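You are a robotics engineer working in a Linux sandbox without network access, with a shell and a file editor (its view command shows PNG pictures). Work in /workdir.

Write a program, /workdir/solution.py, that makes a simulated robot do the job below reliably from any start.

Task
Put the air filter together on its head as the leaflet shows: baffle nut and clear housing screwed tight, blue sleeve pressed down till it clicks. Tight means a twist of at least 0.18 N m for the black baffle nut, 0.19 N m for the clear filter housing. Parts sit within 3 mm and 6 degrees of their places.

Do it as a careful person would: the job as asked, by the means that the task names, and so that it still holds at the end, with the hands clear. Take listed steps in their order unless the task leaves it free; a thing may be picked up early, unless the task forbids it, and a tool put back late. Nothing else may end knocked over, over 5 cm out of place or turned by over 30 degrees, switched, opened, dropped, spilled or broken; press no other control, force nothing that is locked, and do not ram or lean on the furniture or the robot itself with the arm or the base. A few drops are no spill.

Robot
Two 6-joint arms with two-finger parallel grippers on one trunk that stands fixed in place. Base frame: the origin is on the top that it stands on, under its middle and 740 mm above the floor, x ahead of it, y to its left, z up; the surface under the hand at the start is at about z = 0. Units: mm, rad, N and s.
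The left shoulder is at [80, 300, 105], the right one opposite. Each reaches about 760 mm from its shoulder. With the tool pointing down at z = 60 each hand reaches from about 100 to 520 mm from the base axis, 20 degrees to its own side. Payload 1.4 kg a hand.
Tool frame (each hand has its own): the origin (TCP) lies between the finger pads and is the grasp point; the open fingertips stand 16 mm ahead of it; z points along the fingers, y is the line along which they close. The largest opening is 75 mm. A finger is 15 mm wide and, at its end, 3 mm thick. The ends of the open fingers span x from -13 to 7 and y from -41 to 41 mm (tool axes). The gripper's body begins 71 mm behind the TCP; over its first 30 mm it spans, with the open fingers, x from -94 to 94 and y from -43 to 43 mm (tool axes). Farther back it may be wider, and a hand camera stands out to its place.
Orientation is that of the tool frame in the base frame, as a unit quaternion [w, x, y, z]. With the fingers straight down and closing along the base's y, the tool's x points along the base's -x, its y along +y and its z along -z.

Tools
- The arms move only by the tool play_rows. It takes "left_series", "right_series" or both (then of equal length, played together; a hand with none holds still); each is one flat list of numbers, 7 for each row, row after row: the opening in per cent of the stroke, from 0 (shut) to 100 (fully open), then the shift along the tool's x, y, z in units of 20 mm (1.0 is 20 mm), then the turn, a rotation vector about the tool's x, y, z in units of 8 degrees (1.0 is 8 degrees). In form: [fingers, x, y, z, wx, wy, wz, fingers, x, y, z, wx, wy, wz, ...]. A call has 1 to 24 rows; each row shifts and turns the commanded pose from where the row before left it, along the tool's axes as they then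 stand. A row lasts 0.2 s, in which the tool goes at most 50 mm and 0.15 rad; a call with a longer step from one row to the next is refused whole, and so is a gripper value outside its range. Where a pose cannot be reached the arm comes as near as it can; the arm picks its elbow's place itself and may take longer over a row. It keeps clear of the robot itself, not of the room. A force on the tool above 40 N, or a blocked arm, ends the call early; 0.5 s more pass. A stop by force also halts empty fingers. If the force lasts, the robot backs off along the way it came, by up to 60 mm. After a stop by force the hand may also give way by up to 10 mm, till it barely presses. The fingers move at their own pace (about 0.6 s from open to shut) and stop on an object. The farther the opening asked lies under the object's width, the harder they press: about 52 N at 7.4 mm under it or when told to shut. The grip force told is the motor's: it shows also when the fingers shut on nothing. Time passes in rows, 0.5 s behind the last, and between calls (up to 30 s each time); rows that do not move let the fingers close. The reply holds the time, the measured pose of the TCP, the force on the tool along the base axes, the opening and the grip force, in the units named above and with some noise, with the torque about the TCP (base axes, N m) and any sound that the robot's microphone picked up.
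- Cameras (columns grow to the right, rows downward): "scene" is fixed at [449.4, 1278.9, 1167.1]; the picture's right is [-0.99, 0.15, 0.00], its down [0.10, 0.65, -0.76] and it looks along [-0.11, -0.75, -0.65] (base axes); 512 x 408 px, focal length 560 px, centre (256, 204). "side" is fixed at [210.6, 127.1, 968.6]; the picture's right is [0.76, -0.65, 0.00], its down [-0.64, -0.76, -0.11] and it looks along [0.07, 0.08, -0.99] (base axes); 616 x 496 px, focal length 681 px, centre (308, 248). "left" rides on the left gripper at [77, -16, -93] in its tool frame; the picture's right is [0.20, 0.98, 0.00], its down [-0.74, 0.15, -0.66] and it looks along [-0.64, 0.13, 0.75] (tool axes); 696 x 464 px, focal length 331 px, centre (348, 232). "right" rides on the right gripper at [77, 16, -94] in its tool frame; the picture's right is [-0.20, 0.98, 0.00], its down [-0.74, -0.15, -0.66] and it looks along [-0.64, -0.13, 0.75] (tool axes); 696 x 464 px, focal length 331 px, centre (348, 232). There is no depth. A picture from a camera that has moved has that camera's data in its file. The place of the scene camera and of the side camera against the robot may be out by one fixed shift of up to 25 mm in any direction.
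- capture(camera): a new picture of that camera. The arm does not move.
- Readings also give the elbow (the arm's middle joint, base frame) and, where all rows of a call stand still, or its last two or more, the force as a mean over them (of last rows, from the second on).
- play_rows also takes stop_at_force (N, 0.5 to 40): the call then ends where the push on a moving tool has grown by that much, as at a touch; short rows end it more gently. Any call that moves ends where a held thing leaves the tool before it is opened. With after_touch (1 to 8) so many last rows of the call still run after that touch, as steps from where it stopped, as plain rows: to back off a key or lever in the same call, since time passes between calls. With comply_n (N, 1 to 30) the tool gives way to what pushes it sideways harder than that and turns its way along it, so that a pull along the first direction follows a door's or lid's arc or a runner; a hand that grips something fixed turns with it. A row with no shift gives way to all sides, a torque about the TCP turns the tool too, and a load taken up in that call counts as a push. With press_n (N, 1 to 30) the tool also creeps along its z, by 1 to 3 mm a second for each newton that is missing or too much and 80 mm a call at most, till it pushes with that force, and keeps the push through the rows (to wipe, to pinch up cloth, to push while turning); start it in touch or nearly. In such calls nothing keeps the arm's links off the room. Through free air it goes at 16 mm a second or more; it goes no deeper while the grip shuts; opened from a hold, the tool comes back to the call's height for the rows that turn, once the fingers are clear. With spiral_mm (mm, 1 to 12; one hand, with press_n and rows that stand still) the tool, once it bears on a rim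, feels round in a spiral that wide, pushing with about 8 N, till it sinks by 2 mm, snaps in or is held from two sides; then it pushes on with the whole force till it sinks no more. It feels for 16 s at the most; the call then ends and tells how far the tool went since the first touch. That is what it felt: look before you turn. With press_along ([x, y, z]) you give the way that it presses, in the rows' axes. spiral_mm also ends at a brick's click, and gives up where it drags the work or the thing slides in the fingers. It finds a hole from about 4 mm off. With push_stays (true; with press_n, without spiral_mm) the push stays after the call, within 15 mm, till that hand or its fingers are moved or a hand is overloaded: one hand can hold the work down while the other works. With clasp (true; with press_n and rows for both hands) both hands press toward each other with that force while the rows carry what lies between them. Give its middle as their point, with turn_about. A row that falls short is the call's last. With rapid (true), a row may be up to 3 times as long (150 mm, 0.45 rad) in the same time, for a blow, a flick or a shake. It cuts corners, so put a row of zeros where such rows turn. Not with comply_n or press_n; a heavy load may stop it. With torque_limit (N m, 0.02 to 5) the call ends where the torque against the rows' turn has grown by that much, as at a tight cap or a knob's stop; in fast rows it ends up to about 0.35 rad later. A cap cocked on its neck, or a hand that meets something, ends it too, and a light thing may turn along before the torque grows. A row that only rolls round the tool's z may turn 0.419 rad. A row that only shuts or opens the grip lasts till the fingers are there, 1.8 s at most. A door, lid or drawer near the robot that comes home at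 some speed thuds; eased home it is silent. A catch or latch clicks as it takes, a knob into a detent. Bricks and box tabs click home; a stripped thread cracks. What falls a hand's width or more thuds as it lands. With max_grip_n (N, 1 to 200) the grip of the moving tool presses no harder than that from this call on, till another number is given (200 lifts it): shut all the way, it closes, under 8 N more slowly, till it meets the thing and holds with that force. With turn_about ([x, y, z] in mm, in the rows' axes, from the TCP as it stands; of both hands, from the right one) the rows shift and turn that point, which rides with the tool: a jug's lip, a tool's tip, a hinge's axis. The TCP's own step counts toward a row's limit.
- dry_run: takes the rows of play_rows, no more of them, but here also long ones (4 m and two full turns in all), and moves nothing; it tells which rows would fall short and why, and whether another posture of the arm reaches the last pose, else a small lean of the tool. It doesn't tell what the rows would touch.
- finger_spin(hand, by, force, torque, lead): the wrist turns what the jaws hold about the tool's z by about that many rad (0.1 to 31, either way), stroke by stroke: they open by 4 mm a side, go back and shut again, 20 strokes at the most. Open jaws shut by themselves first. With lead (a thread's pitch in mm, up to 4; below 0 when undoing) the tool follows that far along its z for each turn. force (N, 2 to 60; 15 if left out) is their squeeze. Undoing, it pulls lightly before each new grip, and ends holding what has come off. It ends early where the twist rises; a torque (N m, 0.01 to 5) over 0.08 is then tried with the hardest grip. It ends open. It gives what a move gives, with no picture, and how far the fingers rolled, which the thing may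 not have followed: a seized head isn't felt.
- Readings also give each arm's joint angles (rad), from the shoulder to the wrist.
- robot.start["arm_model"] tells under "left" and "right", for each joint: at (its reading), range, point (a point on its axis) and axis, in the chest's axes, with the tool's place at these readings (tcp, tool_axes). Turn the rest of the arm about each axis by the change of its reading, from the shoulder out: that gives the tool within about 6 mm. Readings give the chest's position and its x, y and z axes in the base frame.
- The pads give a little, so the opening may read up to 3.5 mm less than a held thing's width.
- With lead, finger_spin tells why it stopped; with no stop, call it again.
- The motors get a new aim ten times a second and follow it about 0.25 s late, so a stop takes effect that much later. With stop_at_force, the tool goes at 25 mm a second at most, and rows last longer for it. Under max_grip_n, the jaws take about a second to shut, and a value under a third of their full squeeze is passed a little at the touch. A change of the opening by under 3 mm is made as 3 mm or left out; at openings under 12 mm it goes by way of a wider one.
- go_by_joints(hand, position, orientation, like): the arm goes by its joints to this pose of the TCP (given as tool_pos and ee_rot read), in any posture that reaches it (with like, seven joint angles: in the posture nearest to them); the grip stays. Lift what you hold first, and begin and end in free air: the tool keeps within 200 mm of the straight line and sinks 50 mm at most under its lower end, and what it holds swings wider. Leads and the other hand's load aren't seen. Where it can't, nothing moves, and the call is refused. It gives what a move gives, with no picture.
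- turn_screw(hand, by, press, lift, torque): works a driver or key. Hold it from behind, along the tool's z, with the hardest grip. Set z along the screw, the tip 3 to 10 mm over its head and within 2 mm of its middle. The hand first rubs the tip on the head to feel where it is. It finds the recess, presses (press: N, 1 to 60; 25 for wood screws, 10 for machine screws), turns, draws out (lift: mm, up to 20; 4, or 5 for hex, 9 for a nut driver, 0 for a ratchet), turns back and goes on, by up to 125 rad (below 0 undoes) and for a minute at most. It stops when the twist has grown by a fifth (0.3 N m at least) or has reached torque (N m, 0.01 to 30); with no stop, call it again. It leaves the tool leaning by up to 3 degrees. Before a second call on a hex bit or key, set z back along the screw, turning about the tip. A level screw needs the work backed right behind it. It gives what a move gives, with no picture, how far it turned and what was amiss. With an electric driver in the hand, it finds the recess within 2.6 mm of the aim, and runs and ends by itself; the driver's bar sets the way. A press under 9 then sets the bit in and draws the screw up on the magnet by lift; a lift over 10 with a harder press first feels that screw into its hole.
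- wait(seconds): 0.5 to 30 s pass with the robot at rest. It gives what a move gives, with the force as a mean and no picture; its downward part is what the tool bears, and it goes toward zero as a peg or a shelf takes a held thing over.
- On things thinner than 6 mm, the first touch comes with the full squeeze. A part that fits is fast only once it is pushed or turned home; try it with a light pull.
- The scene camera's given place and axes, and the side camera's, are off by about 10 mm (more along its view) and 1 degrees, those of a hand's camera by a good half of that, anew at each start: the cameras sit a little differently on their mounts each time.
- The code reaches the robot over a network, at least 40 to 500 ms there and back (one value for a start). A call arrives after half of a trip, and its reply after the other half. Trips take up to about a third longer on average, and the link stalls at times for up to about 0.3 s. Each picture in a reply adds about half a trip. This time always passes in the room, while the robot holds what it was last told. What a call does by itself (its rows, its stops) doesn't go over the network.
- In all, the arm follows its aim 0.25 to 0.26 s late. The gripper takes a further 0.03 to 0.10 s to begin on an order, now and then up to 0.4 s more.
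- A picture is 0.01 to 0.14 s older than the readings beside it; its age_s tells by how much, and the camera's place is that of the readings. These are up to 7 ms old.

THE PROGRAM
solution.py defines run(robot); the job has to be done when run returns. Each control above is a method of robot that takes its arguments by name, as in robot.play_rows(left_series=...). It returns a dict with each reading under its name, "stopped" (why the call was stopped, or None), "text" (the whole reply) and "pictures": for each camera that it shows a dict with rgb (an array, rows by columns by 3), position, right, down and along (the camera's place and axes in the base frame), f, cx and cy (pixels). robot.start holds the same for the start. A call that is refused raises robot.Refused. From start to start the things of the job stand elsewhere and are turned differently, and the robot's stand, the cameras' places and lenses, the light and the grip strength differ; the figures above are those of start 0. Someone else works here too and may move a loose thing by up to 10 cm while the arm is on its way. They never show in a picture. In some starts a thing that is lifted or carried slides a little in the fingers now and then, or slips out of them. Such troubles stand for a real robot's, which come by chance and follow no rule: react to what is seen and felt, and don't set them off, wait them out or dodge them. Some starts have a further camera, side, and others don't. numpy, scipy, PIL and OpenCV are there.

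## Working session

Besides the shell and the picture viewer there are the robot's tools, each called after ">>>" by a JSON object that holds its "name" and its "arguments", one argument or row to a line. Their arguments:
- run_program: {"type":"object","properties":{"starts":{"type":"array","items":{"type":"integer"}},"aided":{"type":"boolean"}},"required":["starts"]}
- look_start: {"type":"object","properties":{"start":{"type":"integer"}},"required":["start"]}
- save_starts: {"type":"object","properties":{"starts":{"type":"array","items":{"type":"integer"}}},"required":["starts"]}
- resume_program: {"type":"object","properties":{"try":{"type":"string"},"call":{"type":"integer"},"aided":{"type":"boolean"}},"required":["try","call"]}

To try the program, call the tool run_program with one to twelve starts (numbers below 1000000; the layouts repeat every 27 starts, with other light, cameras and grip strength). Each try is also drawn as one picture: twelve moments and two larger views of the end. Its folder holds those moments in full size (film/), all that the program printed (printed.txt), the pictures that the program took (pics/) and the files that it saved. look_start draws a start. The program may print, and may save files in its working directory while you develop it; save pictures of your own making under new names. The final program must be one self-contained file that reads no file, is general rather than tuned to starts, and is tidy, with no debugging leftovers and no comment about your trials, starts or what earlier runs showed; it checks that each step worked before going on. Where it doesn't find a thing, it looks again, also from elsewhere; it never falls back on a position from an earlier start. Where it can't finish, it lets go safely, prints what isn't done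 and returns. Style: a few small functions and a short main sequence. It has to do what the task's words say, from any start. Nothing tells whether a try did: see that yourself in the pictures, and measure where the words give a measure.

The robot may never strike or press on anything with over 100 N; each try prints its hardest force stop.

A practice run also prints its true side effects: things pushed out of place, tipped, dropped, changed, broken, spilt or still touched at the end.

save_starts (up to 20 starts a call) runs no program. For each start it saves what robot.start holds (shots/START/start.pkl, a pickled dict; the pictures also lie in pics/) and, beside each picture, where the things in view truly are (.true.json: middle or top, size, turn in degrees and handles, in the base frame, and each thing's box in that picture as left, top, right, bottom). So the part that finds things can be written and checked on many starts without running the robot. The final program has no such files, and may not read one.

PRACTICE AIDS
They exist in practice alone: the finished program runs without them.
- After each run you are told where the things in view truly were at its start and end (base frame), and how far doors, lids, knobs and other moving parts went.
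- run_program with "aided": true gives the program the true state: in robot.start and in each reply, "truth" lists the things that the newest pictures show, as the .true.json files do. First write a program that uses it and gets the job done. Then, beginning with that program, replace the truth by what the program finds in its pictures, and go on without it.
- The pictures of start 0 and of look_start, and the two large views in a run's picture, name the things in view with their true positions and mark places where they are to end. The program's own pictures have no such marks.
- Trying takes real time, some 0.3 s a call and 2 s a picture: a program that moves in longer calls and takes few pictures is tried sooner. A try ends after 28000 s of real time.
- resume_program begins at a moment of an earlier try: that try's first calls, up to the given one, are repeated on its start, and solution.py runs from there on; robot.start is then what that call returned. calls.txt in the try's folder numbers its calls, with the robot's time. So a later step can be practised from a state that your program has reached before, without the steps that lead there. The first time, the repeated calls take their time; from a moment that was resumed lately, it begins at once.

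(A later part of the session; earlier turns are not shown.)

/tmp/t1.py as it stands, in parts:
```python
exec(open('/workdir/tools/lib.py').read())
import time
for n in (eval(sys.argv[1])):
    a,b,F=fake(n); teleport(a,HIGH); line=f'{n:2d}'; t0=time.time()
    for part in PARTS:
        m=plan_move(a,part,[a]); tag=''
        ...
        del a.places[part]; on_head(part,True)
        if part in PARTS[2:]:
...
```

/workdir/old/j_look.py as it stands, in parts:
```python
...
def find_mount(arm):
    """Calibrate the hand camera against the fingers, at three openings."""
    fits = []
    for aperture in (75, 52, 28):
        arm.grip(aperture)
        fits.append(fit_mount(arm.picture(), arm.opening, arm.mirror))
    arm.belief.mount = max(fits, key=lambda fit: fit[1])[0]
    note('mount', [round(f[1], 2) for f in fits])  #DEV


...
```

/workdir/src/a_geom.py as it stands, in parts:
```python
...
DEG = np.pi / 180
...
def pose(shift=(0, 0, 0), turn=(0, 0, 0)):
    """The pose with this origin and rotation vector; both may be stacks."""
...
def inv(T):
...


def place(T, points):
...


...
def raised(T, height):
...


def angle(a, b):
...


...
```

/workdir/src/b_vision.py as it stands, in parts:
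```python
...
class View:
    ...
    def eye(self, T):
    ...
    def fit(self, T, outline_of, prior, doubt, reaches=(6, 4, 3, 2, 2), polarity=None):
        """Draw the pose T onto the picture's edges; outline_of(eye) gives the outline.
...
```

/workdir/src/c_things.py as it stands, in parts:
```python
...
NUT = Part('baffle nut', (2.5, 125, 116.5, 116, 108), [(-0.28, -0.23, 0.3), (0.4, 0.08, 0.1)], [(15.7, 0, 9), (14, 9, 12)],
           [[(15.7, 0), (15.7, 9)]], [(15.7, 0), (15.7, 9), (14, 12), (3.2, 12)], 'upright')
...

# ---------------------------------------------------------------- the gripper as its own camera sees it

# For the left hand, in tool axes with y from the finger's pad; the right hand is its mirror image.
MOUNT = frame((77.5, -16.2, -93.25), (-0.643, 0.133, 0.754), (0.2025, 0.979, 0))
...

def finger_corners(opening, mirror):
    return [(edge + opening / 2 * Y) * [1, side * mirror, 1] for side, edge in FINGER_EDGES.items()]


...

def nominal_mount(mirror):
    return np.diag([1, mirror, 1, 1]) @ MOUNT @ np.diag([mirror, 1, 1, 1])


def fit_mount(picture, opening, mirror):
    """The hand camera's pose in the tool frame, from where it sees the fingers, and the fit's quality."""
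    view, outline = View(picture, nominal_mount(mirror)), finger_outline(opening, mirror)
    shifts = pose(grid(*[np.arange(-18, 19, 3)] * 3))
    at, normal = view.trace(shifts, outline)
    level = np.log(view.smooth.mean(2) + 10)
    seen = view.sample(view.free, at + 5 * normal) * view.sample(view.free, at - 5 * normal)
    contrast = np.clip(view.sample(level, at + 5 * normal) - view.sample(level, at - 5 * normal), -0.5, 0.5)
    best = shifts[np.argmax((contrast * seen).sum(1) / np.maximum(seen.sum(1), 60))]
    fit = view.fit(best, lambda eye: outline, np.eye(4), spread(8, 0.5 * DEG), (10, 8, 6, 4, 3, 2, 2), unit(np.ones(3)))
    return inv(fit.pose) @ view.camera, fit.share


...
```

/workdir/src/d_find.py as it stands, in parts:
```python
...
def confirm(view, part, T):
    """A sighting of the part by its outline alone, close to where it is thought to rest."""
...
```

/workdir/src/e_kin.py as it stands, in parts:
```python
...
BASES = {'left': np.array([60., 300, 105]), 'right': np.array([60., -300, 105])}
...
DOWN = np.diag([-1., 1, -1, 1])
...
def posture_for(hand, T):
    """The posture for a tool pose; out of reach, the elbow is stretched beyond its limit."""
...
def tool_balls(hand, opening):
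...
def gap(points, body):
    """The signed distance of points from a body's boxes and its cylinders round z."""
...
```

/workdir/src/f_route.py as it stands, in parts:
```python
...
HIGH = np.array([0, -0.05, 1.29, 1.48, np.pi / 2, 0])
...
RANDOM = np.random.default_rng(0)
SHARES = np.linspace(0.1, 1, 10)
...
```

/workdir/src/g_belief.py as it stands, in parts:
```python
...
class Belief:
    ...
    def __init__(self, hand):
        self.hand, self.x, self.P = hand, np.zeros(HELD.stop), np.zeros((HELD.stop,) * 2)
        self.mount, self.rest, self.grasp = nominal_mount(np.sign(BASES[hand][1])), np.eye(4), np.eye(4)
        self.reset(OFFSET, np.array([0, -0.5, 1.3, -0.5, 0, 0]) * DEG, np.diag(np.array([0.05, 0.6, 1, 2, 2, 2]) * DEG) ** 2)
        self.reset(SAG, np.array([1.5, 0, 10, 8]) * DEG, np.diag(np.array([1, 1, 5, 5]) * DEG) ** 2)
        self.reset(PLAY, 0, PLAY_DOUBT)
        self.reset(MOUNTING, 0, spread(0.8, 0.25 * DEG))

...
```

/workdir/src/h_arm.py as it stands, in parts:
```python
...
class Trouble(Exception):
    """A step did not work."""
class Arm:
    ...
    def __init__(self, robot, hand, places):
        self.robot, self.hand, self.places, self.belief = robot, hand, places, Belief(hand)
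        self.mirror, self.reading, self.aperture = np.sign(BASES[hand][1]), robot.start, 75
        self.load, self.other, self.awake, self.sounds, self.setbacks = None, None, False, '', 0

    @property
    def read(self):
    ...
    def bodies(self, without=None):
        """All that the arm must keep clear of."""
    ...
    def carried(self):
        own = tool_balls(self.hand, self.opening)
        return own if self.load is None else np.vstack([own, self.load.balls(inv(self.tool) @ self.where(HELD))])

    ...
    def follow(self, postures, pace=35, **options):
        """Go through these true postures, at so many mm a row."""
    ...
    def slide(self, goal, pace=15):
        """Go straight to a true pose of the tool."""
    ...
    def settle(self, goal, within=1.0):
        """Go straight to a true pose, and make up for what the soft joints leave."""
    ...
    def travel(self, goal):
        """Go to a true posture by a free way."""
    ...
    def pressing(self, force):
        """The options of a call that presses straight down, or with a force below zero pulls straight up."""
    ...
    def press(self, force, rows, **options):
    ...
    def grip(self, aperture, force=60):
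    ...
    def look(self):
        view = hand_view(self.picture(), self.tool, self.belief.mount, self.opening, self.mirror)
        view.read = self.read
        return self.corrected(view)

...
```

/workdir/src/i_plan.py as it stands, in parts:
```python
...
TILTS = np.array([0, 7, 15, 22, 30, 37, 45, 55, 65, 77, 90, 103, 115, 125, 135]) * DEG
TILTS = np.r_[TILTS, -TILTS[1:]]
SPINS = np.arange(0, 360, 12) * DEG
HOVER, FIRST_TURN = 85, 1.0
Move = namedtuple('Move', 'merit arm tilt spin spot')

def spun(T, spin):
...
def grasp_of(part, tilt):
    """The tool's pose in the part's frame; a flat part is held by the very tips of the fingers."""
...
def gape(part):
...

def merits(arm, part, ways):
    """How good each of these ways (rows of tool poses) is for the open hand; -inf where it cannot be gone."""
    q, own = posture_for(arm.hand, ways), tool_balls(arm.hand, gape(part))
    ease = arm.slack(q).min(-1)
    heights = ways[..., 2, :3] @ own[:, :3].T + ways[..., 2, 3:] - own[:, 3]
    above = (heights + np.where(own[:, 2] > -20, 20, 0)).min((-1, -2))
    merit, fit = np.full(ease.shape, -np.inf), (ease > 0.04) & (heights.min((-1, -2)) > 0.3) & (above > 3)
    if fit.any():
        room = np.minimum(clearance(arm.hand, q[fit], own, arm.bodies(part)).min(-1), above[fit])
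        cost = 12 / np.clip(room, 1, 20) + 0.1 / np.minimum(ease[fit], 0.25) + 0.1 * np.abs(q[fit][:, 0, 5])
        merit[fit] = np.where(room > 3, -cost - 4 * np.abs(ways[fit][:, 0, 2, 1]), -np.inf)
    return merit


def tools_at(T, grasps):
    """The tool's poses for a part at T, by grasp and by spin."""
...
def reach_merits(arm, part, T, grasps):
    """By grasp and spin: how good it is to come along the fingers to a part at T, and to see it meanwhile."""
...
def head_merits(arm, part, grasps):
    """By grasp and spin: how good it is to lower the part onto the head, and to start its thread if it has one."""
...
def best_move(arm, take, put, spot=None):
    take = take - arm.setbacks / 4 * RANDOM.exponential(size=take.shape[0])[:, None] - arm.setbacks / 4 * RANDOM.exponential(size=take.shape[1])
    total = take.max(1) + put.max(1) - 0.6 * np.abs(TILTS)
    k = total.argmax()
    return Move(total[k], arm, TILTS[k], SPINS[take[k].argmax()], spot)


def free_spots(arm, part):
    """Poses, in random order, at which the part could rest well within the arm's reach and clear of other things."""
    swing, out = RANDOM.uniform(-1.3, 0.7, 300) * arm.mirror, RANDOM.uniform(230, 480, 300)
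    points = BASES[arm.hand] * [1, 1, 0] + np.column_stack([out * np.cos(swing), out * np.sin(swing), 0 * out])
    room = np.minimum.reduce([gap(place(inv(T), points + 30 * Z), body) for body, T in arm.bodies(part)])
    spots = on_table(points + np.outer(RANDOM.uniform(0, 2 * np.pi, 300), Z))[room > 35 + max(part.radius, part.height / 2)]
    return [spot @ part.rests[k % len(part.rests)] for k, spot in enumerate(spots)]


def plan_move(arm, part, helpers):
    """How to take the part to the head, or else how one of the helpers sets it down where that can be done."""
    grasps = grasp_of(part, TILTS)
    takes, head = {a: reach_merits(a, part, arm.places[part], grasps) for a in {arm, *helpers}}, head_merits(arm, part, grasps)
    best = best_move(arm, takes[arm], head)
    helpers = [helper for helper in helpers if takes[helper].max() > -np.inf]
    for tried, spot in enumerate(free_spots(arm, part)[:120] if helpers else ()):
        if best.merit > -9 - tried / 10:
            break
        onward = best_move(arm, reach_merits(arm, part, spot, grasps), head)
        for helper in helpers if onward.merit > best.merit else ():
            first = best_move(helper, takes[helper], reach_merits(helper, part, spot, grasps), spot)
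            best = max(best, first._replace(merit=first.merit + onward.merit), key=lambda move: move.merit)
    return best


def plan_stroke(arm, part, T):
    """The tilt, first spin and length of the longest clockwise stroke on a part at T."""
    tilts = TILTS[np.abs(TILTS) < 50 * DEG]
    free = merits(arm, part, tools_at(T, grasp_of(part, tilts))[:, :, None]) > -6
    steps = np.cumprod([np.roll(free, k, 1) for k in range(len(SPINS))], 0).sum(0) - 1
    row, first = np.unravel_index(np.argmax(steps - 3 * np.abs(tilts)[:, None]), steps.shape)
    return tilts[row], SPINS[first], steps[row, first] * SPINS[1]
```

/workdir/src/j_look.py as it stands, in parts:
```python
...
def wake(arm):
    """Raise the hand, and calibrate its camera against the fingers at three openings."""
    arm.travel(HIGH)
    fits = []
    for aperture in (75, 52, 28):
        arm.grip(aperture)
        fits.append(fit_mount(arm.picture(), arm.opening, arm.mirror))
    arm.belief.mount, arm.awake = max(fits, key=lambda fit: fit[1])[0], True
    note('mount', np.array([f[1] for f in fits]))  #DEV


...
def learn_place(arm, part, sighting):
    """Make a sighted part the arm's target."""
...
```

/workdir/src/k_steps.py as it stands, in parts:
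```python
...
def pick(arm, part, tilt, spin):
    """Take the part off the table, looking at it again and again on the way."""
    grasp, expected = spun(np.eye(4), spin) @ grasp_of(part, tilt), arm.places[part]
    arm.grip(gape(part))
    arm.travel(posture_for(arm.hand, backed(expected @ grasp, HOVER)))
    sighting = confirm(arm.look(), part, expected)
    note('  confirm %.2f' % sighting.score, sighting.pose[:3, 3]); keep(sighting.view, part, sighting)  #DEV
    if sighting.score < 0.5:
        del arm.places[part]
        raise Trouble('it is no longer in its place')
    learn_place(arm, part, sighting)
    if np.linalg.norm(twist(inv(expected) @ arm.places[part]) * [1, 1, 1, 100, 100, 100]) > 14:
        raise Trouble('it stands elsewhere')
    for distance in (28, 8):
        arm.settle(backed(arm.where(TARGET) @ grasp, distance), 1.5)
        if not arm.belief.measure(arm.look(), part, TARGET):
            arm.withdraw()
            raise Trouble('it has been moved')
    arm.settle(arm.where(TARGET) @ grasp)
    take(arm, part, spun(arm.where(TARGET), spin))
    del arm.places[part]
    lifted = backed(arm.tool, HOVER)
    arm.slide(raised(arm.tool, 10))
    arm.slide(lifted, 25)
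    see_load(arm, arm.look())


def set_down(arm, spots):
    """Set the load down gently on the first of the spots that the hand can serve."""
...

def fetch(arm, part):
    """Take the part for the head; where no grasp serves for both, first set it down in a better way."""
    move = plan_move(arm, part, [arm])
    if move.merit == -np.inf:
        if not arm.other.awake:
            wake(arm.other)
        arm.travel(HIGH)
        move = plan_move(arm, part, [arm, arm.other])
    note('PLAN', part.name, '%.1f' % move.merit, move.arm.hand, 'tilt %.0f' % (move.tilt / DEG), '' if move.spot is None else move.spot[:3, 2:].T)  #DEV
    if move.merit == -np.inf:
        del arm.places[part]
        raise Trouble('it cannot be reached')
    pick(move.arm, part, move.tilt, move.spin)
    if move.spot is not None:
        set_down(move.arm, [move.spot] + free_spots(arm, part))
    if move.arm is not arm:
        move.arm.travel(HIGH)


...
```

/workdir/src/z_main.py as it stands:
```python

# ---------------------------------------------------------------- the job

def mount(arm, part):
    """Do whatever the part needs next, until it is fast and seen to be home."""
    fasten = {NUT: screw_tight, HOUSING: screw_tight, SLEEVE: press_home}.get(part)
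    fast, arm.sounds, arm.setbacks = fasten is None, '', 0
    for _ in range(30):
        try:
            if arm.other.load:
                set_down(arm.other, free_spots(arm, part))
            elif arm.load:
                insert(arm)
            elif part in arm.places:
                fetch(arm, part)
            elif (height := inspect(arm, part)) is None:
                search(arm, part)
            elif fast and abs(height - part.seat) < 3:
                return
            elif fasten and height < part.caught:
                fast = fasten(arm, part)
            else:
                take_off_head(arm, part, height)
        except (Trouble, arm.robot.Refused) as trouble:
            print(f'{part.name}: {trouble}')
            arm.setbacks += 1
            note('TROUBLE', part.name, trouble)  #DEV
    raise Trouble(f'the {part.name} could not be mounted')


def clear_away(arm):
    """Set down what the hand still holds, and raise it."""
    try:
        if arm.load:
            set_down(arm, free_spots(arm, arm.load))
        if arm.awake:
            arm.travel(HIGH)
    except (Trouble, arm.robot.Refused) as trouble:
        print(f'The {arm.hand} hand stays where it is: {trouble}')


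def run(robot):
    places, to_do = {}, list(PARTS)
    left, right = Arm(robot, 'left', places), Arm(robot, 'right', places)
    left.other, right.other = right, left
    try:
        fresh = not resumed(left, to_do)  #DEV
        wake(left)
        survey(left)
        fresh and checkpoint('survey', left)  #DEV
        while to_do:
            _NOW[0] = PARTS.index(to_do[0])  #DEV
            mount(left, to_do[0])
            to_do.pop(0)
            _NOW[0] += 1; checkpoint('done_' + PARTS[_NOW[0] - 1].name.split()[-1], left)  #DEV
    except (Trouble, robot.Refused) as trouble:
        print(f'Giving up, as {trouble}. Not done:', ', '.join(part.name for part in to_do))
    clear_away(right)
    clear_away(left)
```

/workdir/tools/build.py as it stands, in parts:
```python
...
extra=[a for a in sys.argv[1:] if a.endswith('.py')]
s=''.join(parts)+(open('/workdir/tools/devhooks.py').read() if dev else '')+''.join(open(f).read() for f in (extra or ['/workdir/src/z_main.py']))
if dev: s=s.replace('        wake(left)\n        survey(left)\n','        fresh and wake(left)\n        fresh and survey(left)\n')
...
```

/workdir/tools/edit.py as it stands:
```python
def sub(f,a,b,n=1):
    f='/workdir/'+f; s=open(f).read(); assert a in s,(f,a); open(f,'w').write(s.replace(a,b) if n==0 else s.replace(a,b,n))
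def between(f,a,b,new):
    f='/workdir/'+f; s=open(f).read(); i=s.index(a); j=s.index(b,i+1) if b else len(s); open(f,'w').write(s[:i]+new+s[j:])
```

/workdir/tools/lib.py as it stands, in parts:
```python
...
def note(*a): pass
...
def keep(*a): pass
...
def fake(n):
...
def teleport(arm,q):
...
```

View /workdir/runs/024_start26/pics/000_scene.png

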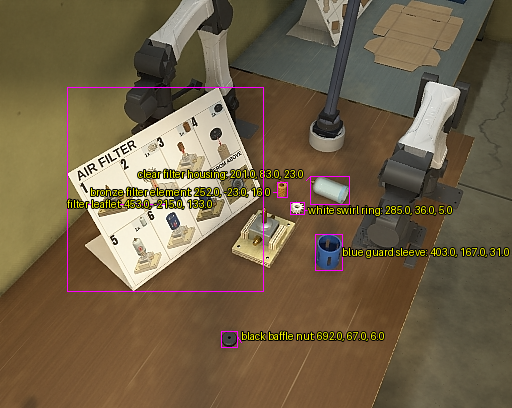

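View /workdir/runs/024_start26/pics/000_side.png

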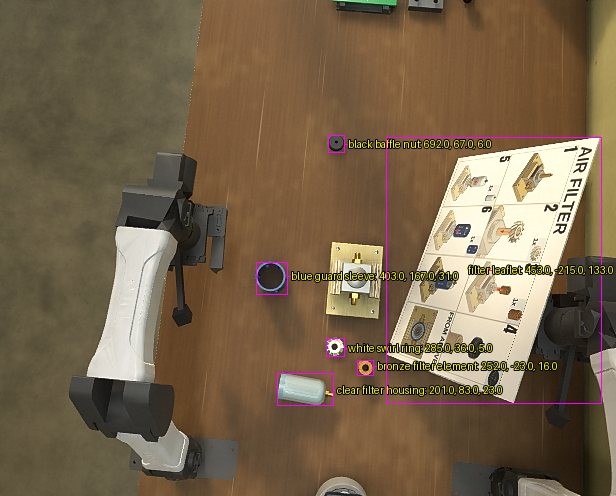

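```bash
cd /workdir; cat tools/lib.py; python3 - <<'EOF'
import json
for n in range(27):
    t=json.load(open(f'/workdir/shots/{n}/pics/000_scene.true.json'))['things']
    print(n, ' | '.join(f"{x['name'].split()[-1][:4]} {x['centre'][0]:.0f},{x['centre'][1]:.0f}" for x in t))
EOF
```

```text
import glob,sys,pickle,json
sys.path[:0]=['/workdir/tools']
for _f in sorted(glob.glob('/workdir/src/[a-y]_*.py')): exec(compile(open(_f).read(),_f,'exec'))
from common import start, truth
from zoom import zoom
from sheet import sheet
from PIL import Image
np.set_printoptions(precision=2,suppress=True,linewidth=170)
def loadpic(path):
    p=json.load(open(path[:-4]+'.json')); p['rgb']=np.array(Image.open(path).convert('RGB')); return p
def draw(view,items,box=None,k=2,gamma=0.8):
    im=(255*(np.clip(view.rgb,0,255)/255)**gamma).astype(np.uint8); marks=[]
    for it in items:
        T,o=it[:2]; uv=view.project(T,o[:,0] if o.ndim==3 else o); fr=view.sample(view.free,uv)
        marks+=[(u,v,(it[2] if len(it)>2 else 'lime') if f else 'red') for (u,v),f in zip(uv,fr)]
    return zoom(im,box or (0,0,im.shape[1],im.shape[0]),k,marks=marks)
def toolpose(r,h):
    q=r[h+'_ee_rot']; return pose(r[h+'_tool_pos'],Rotation.from_quat([q[1],q[2],q[3],q[0]]).as_rotvec())
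NAMES={'white swirl ring':RING,'bronze filter element':ELEMENT,'black baffle nut':NUT,'clear filter housing':HOUSING,'blue guard sleeve':SLEEVE}
def snaps(d,h='left'): return [pickle.load(open(f,'rb')) for f in sorted(glob.glob(f'{d}/snap_{h}_*.pkl'))]
def survey_views(d):
    S=snaps(d); ms=[fit_mount(s['pic'],s['r']['left_opening'],1) for s in S[:3]]; m=max(ms,key=lambda m:m[1])[0]
    return [hand_view(s['pic'],toolpose(s['r'],'left'),m,s['r']['left_opening'],1) if s['cam']=='left' else View(s['pic']) for s in S[3:]],ms
def true_pose(t):
    p=NAMES[t['name']]
    if t['tilt']<45: return pose(np.array(t['centre'])-p.height/2*Z)
    a=np.array([np.cos(t['yaw']*DEG),np.sin(t['yaw']*DEG),0]); return frame(np.array(t['centre'])-50*a,a,Z)

def true_pose(t):
    p=NAMES[t['name']]
    if t['tilt']<45: return pose(np.array(t['centre'])-p.height/2*Z)
    y=(t['yaw']+SIGN*90)*DEG; a=np.array([np.cos(y),np.sin(y),0]); return frame(np.array(t['centre'])-50*a,a,Z)
SIGN=-1
def note(*a): pass
def trace(*a): pass
def keep(*a): pass
def sketch(*a): pass
def checkpoint(*a,**k): pass
_CALLS=[0]
def loadfit(f):
    d=pickle.load(open(f,"rb")); v=View(dict(rgb=d["rgb"],f=d["f"],cx=348,cy=232),d["camera"]); v.free=np.unpackbits(d["free"])[:464*696].reshape(464,696); return v,d
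FIX={0:(262,118,46),1:(286,127,90),2:(325,128,45),3:(359,155,45),4:(362,164,45),5:(262,72,45),6:(362,155,45),7:(350,162,45),8:(297,95,45),9:(345,140,45),10:(280,175,45),11:(362,165,45),12:(360,157,45),13:(297,90,45),14:(322,115,45),15:(345,205,45),16:(360,130,45),17:(330,180,45),18:(345,150,45),19:(363,161,45),20:(365,155,45),21:(250,95,90),22:(292,89,45),23:(350,205,45),24:(378,178,45),25:(369,173,45),26:(400,10,0)}
class FakeRobot:
    def __init__(s,n): s.start=start(n)
def fake(n):
    tr=truth(n); L=tr['filter leaflet']; F=FIXTURE; F.mounted=(); x,y,a=FIX[n%27]
    places={LEAFLET:on_table([*L['centre'][:2],L['yaw']*DEG])@LEAFLET_FACE,F:on_table([x,y,a*DEG])}
    for k,p in NAMES.items():
        T=true_pose(tr[k]); places[p]=T if p is not HOUSING else on_table([*tr[k]['centre'][:2],(tr[k]['yaw']-90)*DEG])@p.rests[0]
    r=FakeRobot(n); a,b=Arm(r,'left',places),Arm(r,'right',places); a.other,b.other=b,a
    return a,b,F
def teleport(arm,q):
    T=tool_at(arm.hand,np.array(q)); x,y,z,w=Rotation.from_matrix(T[:3,:3]).as_quat()
    arm.reading=dict(arm.reading); arm.reading[arm.hand+'_tool_pos']=T[:3,3]; arm.reading[arm.hand+'_ee_rot']=[w,x,y,z]
0 ring 380,115 | elem 316,58 | nut 367,257 | hous 206,-4 | slee 154,212 | leaf 473,-25 | pane 666,571
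1 ring 243,-1 | elem 287,235 | nut 392,68 | hous 379,-158 | slee 115,80 | leaf 567,-15
2 ring 237,203 | elem 173,161 | nut 381,247 | hous 238,-44 | slee 616,246 | leaf 476,-99
3 ring 560,381 | elem 255,-129 | nut 236,301 | hous 234,169 | slee 400,44 | leaf 619,-14
4 ring 198,98 | elem 430,59 | nut 555,453 | hous 194,-35 | slee 247,217 | leaf 584,-23
5 ring 352,-72 | elem 60,-63 | nut 243,160 | hous 264,-113 | slee 358,182 | leaf 529,-112 | pane 666,501 | pane 725,560
6 ring 300,233 | elem 333,281 | nut 514,319 | hous 107,-87 | slee 409,342 | leaf 502,-85
7 ring 456,318 | elem 427,23 | nut 481,235 | hous 239,225 | slee 302,4 | leaf 589,-13
8 ring 449,278 | elem 182,130 | nut 316,223 | hous 269,-77 | slee 427,201 | leaf 498,-155 | pane 701,536
9 ring 297,253 | elem 293,33 | nut 439,99 | hous 194,147 | slee 391,308 | leaf 547,-36
10 ring 365,379 | elem 272,2 | nut 355,66 | hous 393,160 | slee 539,288 | leaf 470,-84 | pane 701,607
11 ring 513,229 | elem 164,246 | nut 304,242 | hous 251,-61 | slee 213,122 | leaf 547,-67
12 ring 427,79 | elem 187,-44 | nut 457,290 | hous 318,55 | slee 271,349 | leaf 532,-71
13 ring 504,332 | elem 415,32 | nut 205,217 | hous 130,-114 | slee 168,12 | leaf 540,-93 | pane 701,536
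14 ring 364,19 | elem 442,55 | nut 215,200 | hous 285,-49 | slee 518,225 | leaf 471,-154
15 ring 254,362 | elem 448,362 | nut 402,283 | hous 154,76 | slee 368,429 | leaf 535,28
16 ring 400,37 | elem 126,179 | nut 503,159 | hous 343,245 | slee 404,350 | leaf 546,-83
17 ring 430,167 | elem 285,284 | nut 417,347 | hous 101,122 | slee 404,77 | leaf 532,-29 | pane 701,536
18 ring 351,339 | elem 156,35 | nut 529,274 | hous 234,74 | slee 197,198 | leaf 548,-44
19 ring 586,350 | elem 444,259 | nut 235,167 | hous 233,-99 | slee 239,48 | leaf 612,-28
20 ring 438,271 | elem 307,224 | nut 365,343 | hous 114,-23 | slee 632,185 | leaf 490,-79
21 ring 125,174 | elem 105,39 | nut 247,224 | hous 269,-191 | slee 364,129 | leaf 549,39 | pane 217,675
22 ring 460,350 | elem 86,98 | nut 525,193 | hous 284,-98 | slee 409,251 | leaf 540,-95 | pane 701,536
23 ring 314,346 | elem 240,124 | nut 337,484 | hous 436,146 | slee 184,214 | leaf 517,-24
24 ring 257,58 | elem 244,-68 | nut 554,223 | hous 489,82 | slee 479,272 | leaf 540,-58
25 ring 208,89 | elem 155,-91 | nut 494,197 | hous 293,26 | slee 430,383 | leaf 496,-59
26 ring 285,36 | elem 252,-23 | nut 692,67 | hous 201,83 | slee 403,167 | leaf 453,-215
```

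```bash
cd /workdir; python3 - <<'EOF'
exec(open('/workdir/tools/edit.py').read())
sub('src/i_plan.py', '''def merits(arm, part, ways):
    """How good each of these ways (rows of tool poses) is for the open hand; -inf where it cannot be gone."""
    q, own = posture_for(arm.hand, ways), tool_balls(arm.hand, gape(part))
''', '''def merits(arm, part, ways, shut=False):
    """How good each of these ways (rows of tool poses) is for the hand; -inf where it cannot be gone."""
    q, own = posture_for(arm.hand, ways), tool_balls(arm.hand, 0 if shut else gape(part))
''')
sub('src/i_plan.py', '''    take = take - arm.setbacks / 4 * RANDOM.exponential(size=take.shape[0])[:, None] - arm.setbacks / 4 * RANDOM.exponential(size=take.shape[1])
''', '''    """The best tilt for taking and putting; after setbacks, chance has a growing say."""
    take = take - arm.setbacks / 4 * np.add.outer(*(RANDOM.exponential(size=n) for n in take.shape))
''')
sub('src/i_plan.py', '''def plan_stroke(''', '''def plan_drag(arm, part):
    """The shut hand's pose on top of the part, and the shift that brings the part to a freer or nearer place."""
    hull = place(arm.places[part], part.hull)
    top = np.r_[hull[:, :2].mean(0), hull[:, 2].max()]
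    shifts = DRAG * spun(np.eye(4), SPINS)[:, :3, 0]
    lanes = top * [1, 1, 0.5] + shifts[:, None] * SHARES[:, None]
    room = np.minimum.reduce([gap(place(inv(T), lanes), body) for body, T in arm.bodies(part)]) - part.radius
    far = np.linalg.norm((lanes[:, -1] - BASES[arm.hand])[:, :2], axis=1)
    gain = np.minimum(room[:, -1], 60) - np.maximum(far - 450, 0) - 10 * np.maximum(5 - room.min(1), 0)
    shift = shifts[gain.argmax()]
    tools = tools_at(pose(top), pose(turn=np.outer(np.arange(-55, 56, 5) * DEG, X)) @ DOWN @ pose(-16 * Z)).reshape(-1, 4, 4)
    merit = merits(arm, part, pose([40 * Z, 0 * Z, shift / 2, shift]) @ tools[:, None], shut=True)
    if merit.max() == -np.inf:
        raise Trouble('it cannot be reached')
    return tools[merit.argmax()], shift


def plan_stroke(''')
sub('src/i_plan.py', 'HOVER, FIRST_TURN = 85, 1.0', 'HOVER, DRAG, FIRST_TURN = 85, 90, 1.0')
sub('src/k_steps.py', '''def fetch(arm, part):''', '''def drag(arm, part):
    """Slide a part that no grasp reaches over the table, under the tips of the shut fingers."""
    part.last_seen, (touch, shift) = arm.places[part][:3, 3], plan_drag(arm, part)
    note('DRAG', touch[:3, 2:].T, shift)  #DEV
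    arm.grip(0, 20)
    arm.travel(posture_for(arm.hand, raised(touch, 40)))
    sighting = confirm(arm.look(), part, arm.places[part])
    note('  confirm %.2f' % sighting.score, sighting.pose[:3, 3]); keep(sighting.view, part, sighting)  #DEV
    if sighting.score > 0.5:
        learn_place(arm, part, sighting)
        arm.settle(raised(plan_drag(arm, part)[0], 8), 2)
        arm.press(3, 6)
        arm.follow(posture_for(arm.hand, pose(np.outer(SHARES, shift)) @ arm.tool), 8, **arm.pressing(3))
        arm.slide(raised(arm.tool, 50))
        part.last_seen = part.last_seen + shift


def fetch(arm, part):''')
sub('src/k_steps.py', '''        del arm.places[part]
        raise Trouble('it cannot be reached')
    pick(''', '''        try:
            return drag(arm, part)
        finally:
            del arm.places[part]
    pick(''')
EOF
python3 tools/build.py
cat > /tmp/t3.py <<'EOF'
exec(open('/workdir/tools/lib.py').read())
a,b,F=fake(26); teleport(a,HIGH)
T,s=plan_drag(a,NUT); print(T,s,posture_for('left',T), angle(T[:3,2],-Z)/DEG)
EOF
python3 /tmp/t3.py; python3 /tmp/t1.py "[24,25,26]"
```

```text
1518 lines
[[ -0.1   -0.7    0.7  680.75]
 [ -0.99   0.07  -0.07  68.18]
 [  0.    -0.71  -0.71  23.31]
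 [  0.     0.     0.     1.  ]] [-82.22  36.61   0.  ] [0.33 0.99 1.05 0.33 1.73 1.73] 45.00000000000001
24 |  -3.3   15      |  -2.5   15      |  -2.7   22      (0,228) |  -7.8  115 viaL (0,228) |  -2.7   30      (0,228) 0s
25 |  -3.3    7      |  -2.5   15      |  -2.6   15      (0,228) |  -2.8  -45      (0,228) |  -2.7   30      (0,228) 0s
26 |  -3.5   22      |  -2.7   22      |  -inf    0 Rl     (37,144) |  -4.1   77      (22,144) |  -2.8   37      (30,156) 0s
```

```bash
cd /workdir; cp -r src old/src_ctx5; python3 - <<'EOF'
exec(open('/workdir/tools/edit.py').read())
between('src/c_things.py', "# For the left hand, in tool axes", "MOUNT =", "# In tool axes, with y from the finger's pad.\n")
sub('src/c_things.py', "the gripper as its own camera sees it", "the left gripper as its own camera sees it")
between('src/c_things.py', "def nominal_mount", "def fit_mount", "")
sub('src/c_things.py', "opening, mirror)", "opening)", 0)
sub('src/c_things.py', "side * mirror", "side")
sub('src/c_things.py', "nominal_mount(mirror)", "MOUNT")
sub('src/g_belief.py', "nominal_mount(np.sign(BASES[hand][1]))", "MOUNT")
sub('src/h_arm.py', '''        self.mirror, self.reading, self.aperture = np.sign(BASES[hand][1]), robot.start, 75
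        self.load, self.other, self.awake, self.sounds, self.setbacks = None, None, False, '', 0
''', '''        self.reading, self.aperture, self.load, self.other = robot.start, 75, None, None
        self.sounds, self.setbacks = '', 0
''')
sub('src/h_arm.py', "self.opening, self.mirror)", "self.opening)")
sub('src/j_look.py', "arm.opening, arm.mirror)", "arm.opening)")
sub('src/j_look.py', "arm.belief.mount, arm.awake = max(fits, key=lambda fit: fit[1])[0], True", "arm.belief.mount = max(fits, key=lambda fit: fit[1])[0]")
sub('src/i_plan.py', "RANDOM.uniform(-1.3, 0.7, 300) * arm.mirror", "RANDOM.uniform(-1.3, 0.7, 300)")
sub('src/i_plan.py', "'merit arm tilt spin spot'", "'merit tilt spin spot'")
sub('src/i_plan.py', "Move(total[k], arm, TILTS[k]", "Move(total[k], TILTS[k]")
between('src/i_plan.py', "def plan_move", "def plan_drag", '''def plan_move(arm, part):
    """How to take the part to the head, or else to a spot from where that can be done."""
    grasps = grasp_of(part, TILTS)
    take, head = reach_merits(arm, part, arm.places[part], grasps), head_merits(arm, part, grasps)
    best = best_move(arm, take, head)
    for tried, spot in enumerate(free_spots(arm, part)[:120] if take.max() > -np.inf else ()):
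        if best.merit > -9 - tried / 10:
            break
        there = reach_merits(arm, part, spot, grasps)
        first = best_move(arm, take, there, spot)
        best = max(best, first._replace(merit=first.merit + best_move(arm, there, head).merit), key=lambda move: move.merit)
    return best


''')
between('src/k_steps.py', "def fetch", "# ------", '''def fetch(arm, part):
    """Take the part for the head; where no grasp serves for both, first bring it to a better place."""
    move = plan_move(arm, part)
    if move.merit == -np.inf:
        arm.travel(HIGH)
        arm.other.travel(HIGH)
        move = plan_move(arm, part)
    note('PLAN', part.name, '%.1f' % move.merit, 'tilt %.0f' % (move.tilt / DEG), '' if move.spot is None else move.spot[:3, 2:].T)  #DEV
    if move.merit == -np.inf:
        try:
            return drag(arm, part)
        finally:
            del arm.places[part]
    pick(arm, part, move.tilt, move.spin)
    if move.spot is not None:
        set_down(arm, [move.spot] + free_spots(arm, part))


''')
sub('src/z_main.py', '''            if arm.other.load:
                set_down(arm.other, free_spots(arm, part))
            elif arm.load:''', '''            if arm.load:''')
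sub('src/z_main.py', '''        if arm.awake:
            arm.travel(HIGH)''', '''        arm.travel(HIGH)''')
sub('src/z_main.py', "    clear_away(right)\n", "")
sub('src/z_main.py', "f'The {arm.hand} hand stays", "f'The hand stays")
EOF
python3 tools/build.py; sed -i 's/plan_move(a,part,\[a\])/plan_move(a,part)/; s/plan_move(a,part,\[a,b\]); tag=.R.+m.arm.hand\[0\]/plan_move(a,part); tag="R"/' /tmp/t1.py; python3 /tmp/t1.py "range(27)"; grep -n "mirror\|awake" src/*.py
```

```text
1505 lines
 0 |  -3.2    7      |  -2.7    7      |  -2.5    7      (-7,252) |  -4.6   77      (-7,240) |  -3.9   22      (-7,240) 0s
 1 |  -3.2    7      |  -2.6    7      |  -2.6    7      (-7,252) |  -7.4  135 viaL (-7,240) |  -2.7   30      (-7,240) 0s
 2 |  -3.3    7      |  -2.6   15      |  -2.6    7      (0,228) |  -3.3   65      (0,228) |  -2.8   37      (-7,252) 0s
 3 |  -3.5   22      |  -2.6   15      |  -2.6   15      (0,240) |  -3.3   55      (0,240) |  -2.7   30      (0,240) 1s
 4 |  -3.3    7      |  -2.5   15      |  -2.7   22      (0,228) |  -5.3   77      (0,228) |  -2.7   30      (0,228) 0s
 5 |  -3.7   37      |  -3.2    7      |  -3.7   22      (0,240) |  -4.6   65      (0,240) |  -2.7   30      (0,240) 1s
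 6 |  -3.6    7      |  -2.5   15      |  -2.6   15      (0,240) |  -8.9   77      (0,240) |  -2.7   30      (0,240) 0s
 7 |  -3.3    7      |  -2.5   15      |  -2.6   15      (0,240) |  -4.2   77      (0,240) |  -2.7   30      (0,240) 0s
 8 |  -3.3    7      |  -2.5   15      |  -2.6    7      (0,240) |  -2.8  -45      (0,240) |  -2.7   30      (0,240) 0s
 9 |  -3.3    7      |  -2.6   15      |  -2.6   15      (0,240) |  -3.9   77      (0,240) |  -2.7   30      (0,240) 0s
10 |  -3.2    7      |  -2.5    7      |  -2.6    7      (0,240) |  -5.5   65      (0,240) |  -2.7   30      (0,240) 0s
11 |  -3.3   15      |  -2.9    7      |  -2.7   22      (0,228) |  -2.8  -45      (0,228) |  -2.7   30      (0,228) 0s
12 |  -3.3   15      |  -2.5   15      |  -2.6   15      (0,240) |  -9.9  115 viaL (0,240) |  -2.7   30      (0,240) 0s
13 |  -3.3   15      |  -2.5   15      |  -2.6    7      (0,240) |  -3.9  -55      (0,240) |  -2.7   30      (0,240) 0s
14 |  -3.3    7      |  -2.6   15      |  -2.6    7      (0,228) |  -3.9   65      (0,228) |  -2.7   30      (0,228) 0s
15 |  -3.3    7      |  -2.5   15      |  -3.9   -7      (0,240) |  -2.9   55      (-7,240) |  -2.7   30      (-7,240) 0s
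16 |  -3.3   15      |  -2.6   15      |  -2.6   15      (0,228) |  -3.9  -45      (0,228) |  -2.7   30      (0,228) 0s
17 |  -3.6   15      |  -2.5    7      |  -2.5    7      (0,240) |  -2.9  -55      (0,240) |  -2.7   30      (0,240) 0s
18 |  -3.3    7      |  -2.5   15      |  -2.6   15      (0,240) |  -2.8  -45      (0,240) |  -2.8   22      (0,240) 0s
19 |  -3.6   30      |  -2.5   15      |  -2.6   15      (0,240) |  -7.1  103 viaL (0,228) |  -2.7   30      (0,228) 0s
20 |  -3.3   15      |  -2.6   15      |  -2.6   15      (0,240) |  -6.8   90 viaL (0,240) |  -2.8   45      (0,240) 0s
21 |  -3.3    7      |  -2.5    7      |  -2.5    7      (-7,252) |  -2.9  -45      (-7,252) |  -2.7   30      (-7,252) 0s
22 |  -3.3    7      |  -2.5   15      |  -2.7   15      (0,228) |  -3.9   65      (0,228) |  -2.7   30      (-7,240) 0s
23 |  -3.3    7      |  -2.5   15      |  -2.5    7      (0,240) |  -3.9  -77      (-7,240) |  -3.1   22      (-7,240) 0s
24 |  -3.3   15      |  -2.5   15      |  -2.7   22      (0,228) |  -8.3  115 viaL (0,228) |  -2.7   30      (0,228) 0s
25 |  -3.3    7      |  -2.5   15      |  -2.6   15      (0,228) |  -2.8  -45      (0,228) |  -2.7   30      (0,228) 0s
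26 |  -3.5   22      |  -2.7   22      |  -inf    0 R     (37,144) |  -4.1   77      (22,144) |  -2.8   37      (30,156) 0s
```

>>> {"name": "run_program", "arguments": {
  "starts": [267,268,269,296],
  "aided": true
}}

```text
start 267: the program ran to its end; ended at 720 s after 354 calls; force stops 1, the hardest at 49 N; side effects: none; picture: runs/025_start267/film.png
truly, at the start (base frame, mm): white swirl ring middle [257.0, 58.0, 5.0], turned -101.0 degrees; bronze filter element middle [244.0, -68.0, 16.0], turned -126.0 degrees; black baffle nut middle [554.0, 223.0, 6.0], turned -142.0 degrees; clear filter housing middle [489.0, 82.0, 23.0], turned 22.0 degrees; blue guard sleeve middle [479.0, 272.0, 31.0], turned -166.0 degrees; filter leaflet middle [540.0, -58.0, 133.0], turned -136.0 degrees
truly, at the end (base frame, mm): white swirl ring middle [359.0, 158.0, 71.0], turned -81.0 degrees; bronze filter element middle [358.0, 158.0, 92.0], turned -99.0 degrees; black baffle nut middle [359.0, 158.0, 114.0], turned 32.0 degrees; clear filter housing middle [359.0, 158.0, 106.0], turned 141.0 degrees; blue guard sleeve middle [359.0, 158.0, 87.0], turned 166.0 degrees; filter leaflet middle [540.0, -58.0, 133.0], turned -136.0 degrees
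filter housing: it is no longer in its place
filter housing: the arm was stopped on its way

start 268: the program ran to its end; ended at 614 s after 304 calls; force stops 0; side effects: none; picture: runs/025_start268/film.png
truly, at the start (base frame, mm): white swirl ring middle [208.0, 89.0, 5.0], turned 164.0 degrees; bronze filter element middle [155.0, -91.0, 16.0], turned -125.0 degrees; black baffle nut middle [494.0, 197.0, 6.0], turned -76.0 degrees; clear filter housing middle [293.0, 26.0, 23.0], turned -152.0 degrees; blue guard sleeve middle [430.0, 383.0, 31.0], turned -41.0 degrees; filter leaflet middle [496.0, -59.0, 133.0], turned -128.0 degrees
truly, at the end (base frame, mm): white swirl ring middle [359.0, 158.0, 71.0], turned -164.0 degrees; bronze filter element middle [358.0, 158.0, 92.0], turned -66.0 degrees; black baffle nut middle [359.0, 158.0, 114.0], turned 123.0 degrees; clear filter housing middle [359.0, 158.0, 106.0], turned -87.0 degrees; blue guard sleeve middle [359.0, 158.0, 87.0], turned -78.0 degrees; filter leaflet middle [496.0, -59.0, 133.0], turned -128.0 degrees

start 269: the program ran to its end; ended at 599 s after 399 calls; force stops 0; side effects: none; picture: runs/025_start269/film.png
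truly, at the start (base frame, mm): white swirl ring middle [285.0, 36.0, 5.0], turned -139.0 degrees; bronze filter element middle [252.0, -23.0, 16.0], turned 132.0 degrees; black baffle nut middle [692.0, 67.0, 6.0], turned -105.0 degrees; clear filter housing middle [201.0, 83.0, 23.0], turned -5.0 degrees; blue guard sleeve middle [403.0, 167.0, 31.0], turned -64.0 degrees; filter leaflet middle [453.0, -215.0, 133.0], turned 163.0 degrees
truly, at the end (base frame, mm): white swirl ring middle [415.0, 8.0, 71.0], turned -140.0 degrees; bronze filter element middle [415.0, 8.0, 92.0], turned 151.0 degrees; black baffle nut middle [693.0, 67.0, 6.0], turned -102.0 degrees; clear filter housing middle [201.0, 83.0, 23.0], turned -5.0 degrees; blue guard sleeve middle [403.0, 167.0, 31.0], turned -64.0 degrees; filter leaflet middle [453.0, -215.0, 133.0], turned 163.0 degrees
Giving up, as the baffle nut could not be mounted. Not done: baffle nut, filter housing, guard sleeve

start 296: the program ran to its end; ended at 778 s after 426 calls; force stops 0; side effects: none; picture: runs/025_start296/film.png
truly, at the start (base frame, mm): white swirl ring middle [285.0, 36.0, 5.0], turned -139.0 degrees; bronze filter element middle [252.0, -23.0, 16.0], turned 132.0 degrees; black baffle nut middle [692.0, 67.0, 6.0], turned -105.0 degrees; clear filter housing middle [201.0, 83.0, 23.0], turned -5.0 degrees; blue guard sleeve middle [403.0, 167.0, 31.0], turned -64.0 degrees; filter leaflet middle [453.0, -215.0, 133.0], turned 163.0 degrees
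truly, at the end (base frame, mm): white swirl ring middle [415.0, 8.0, 71.0], turned -141.0 degrees; bronze filter element middle [415.0, 8.0, 92.0], turned 155.0 degrees; black baffle nut middle [415.0, 8.0, 114.0], turned 87.0 degrees; clear filter housing middle [415.0, 8.0, 106.0], turned 39.0 degrees; blue guard sleeve middle [415.0, 8.0, 87.0], turned -85.0 degrees; filter leaflet middle [453.0, -215.0, 133.0], turned 163.0 degrees
guard sleeve: it is no longer in its place
guard sleeve: it did not go on
```

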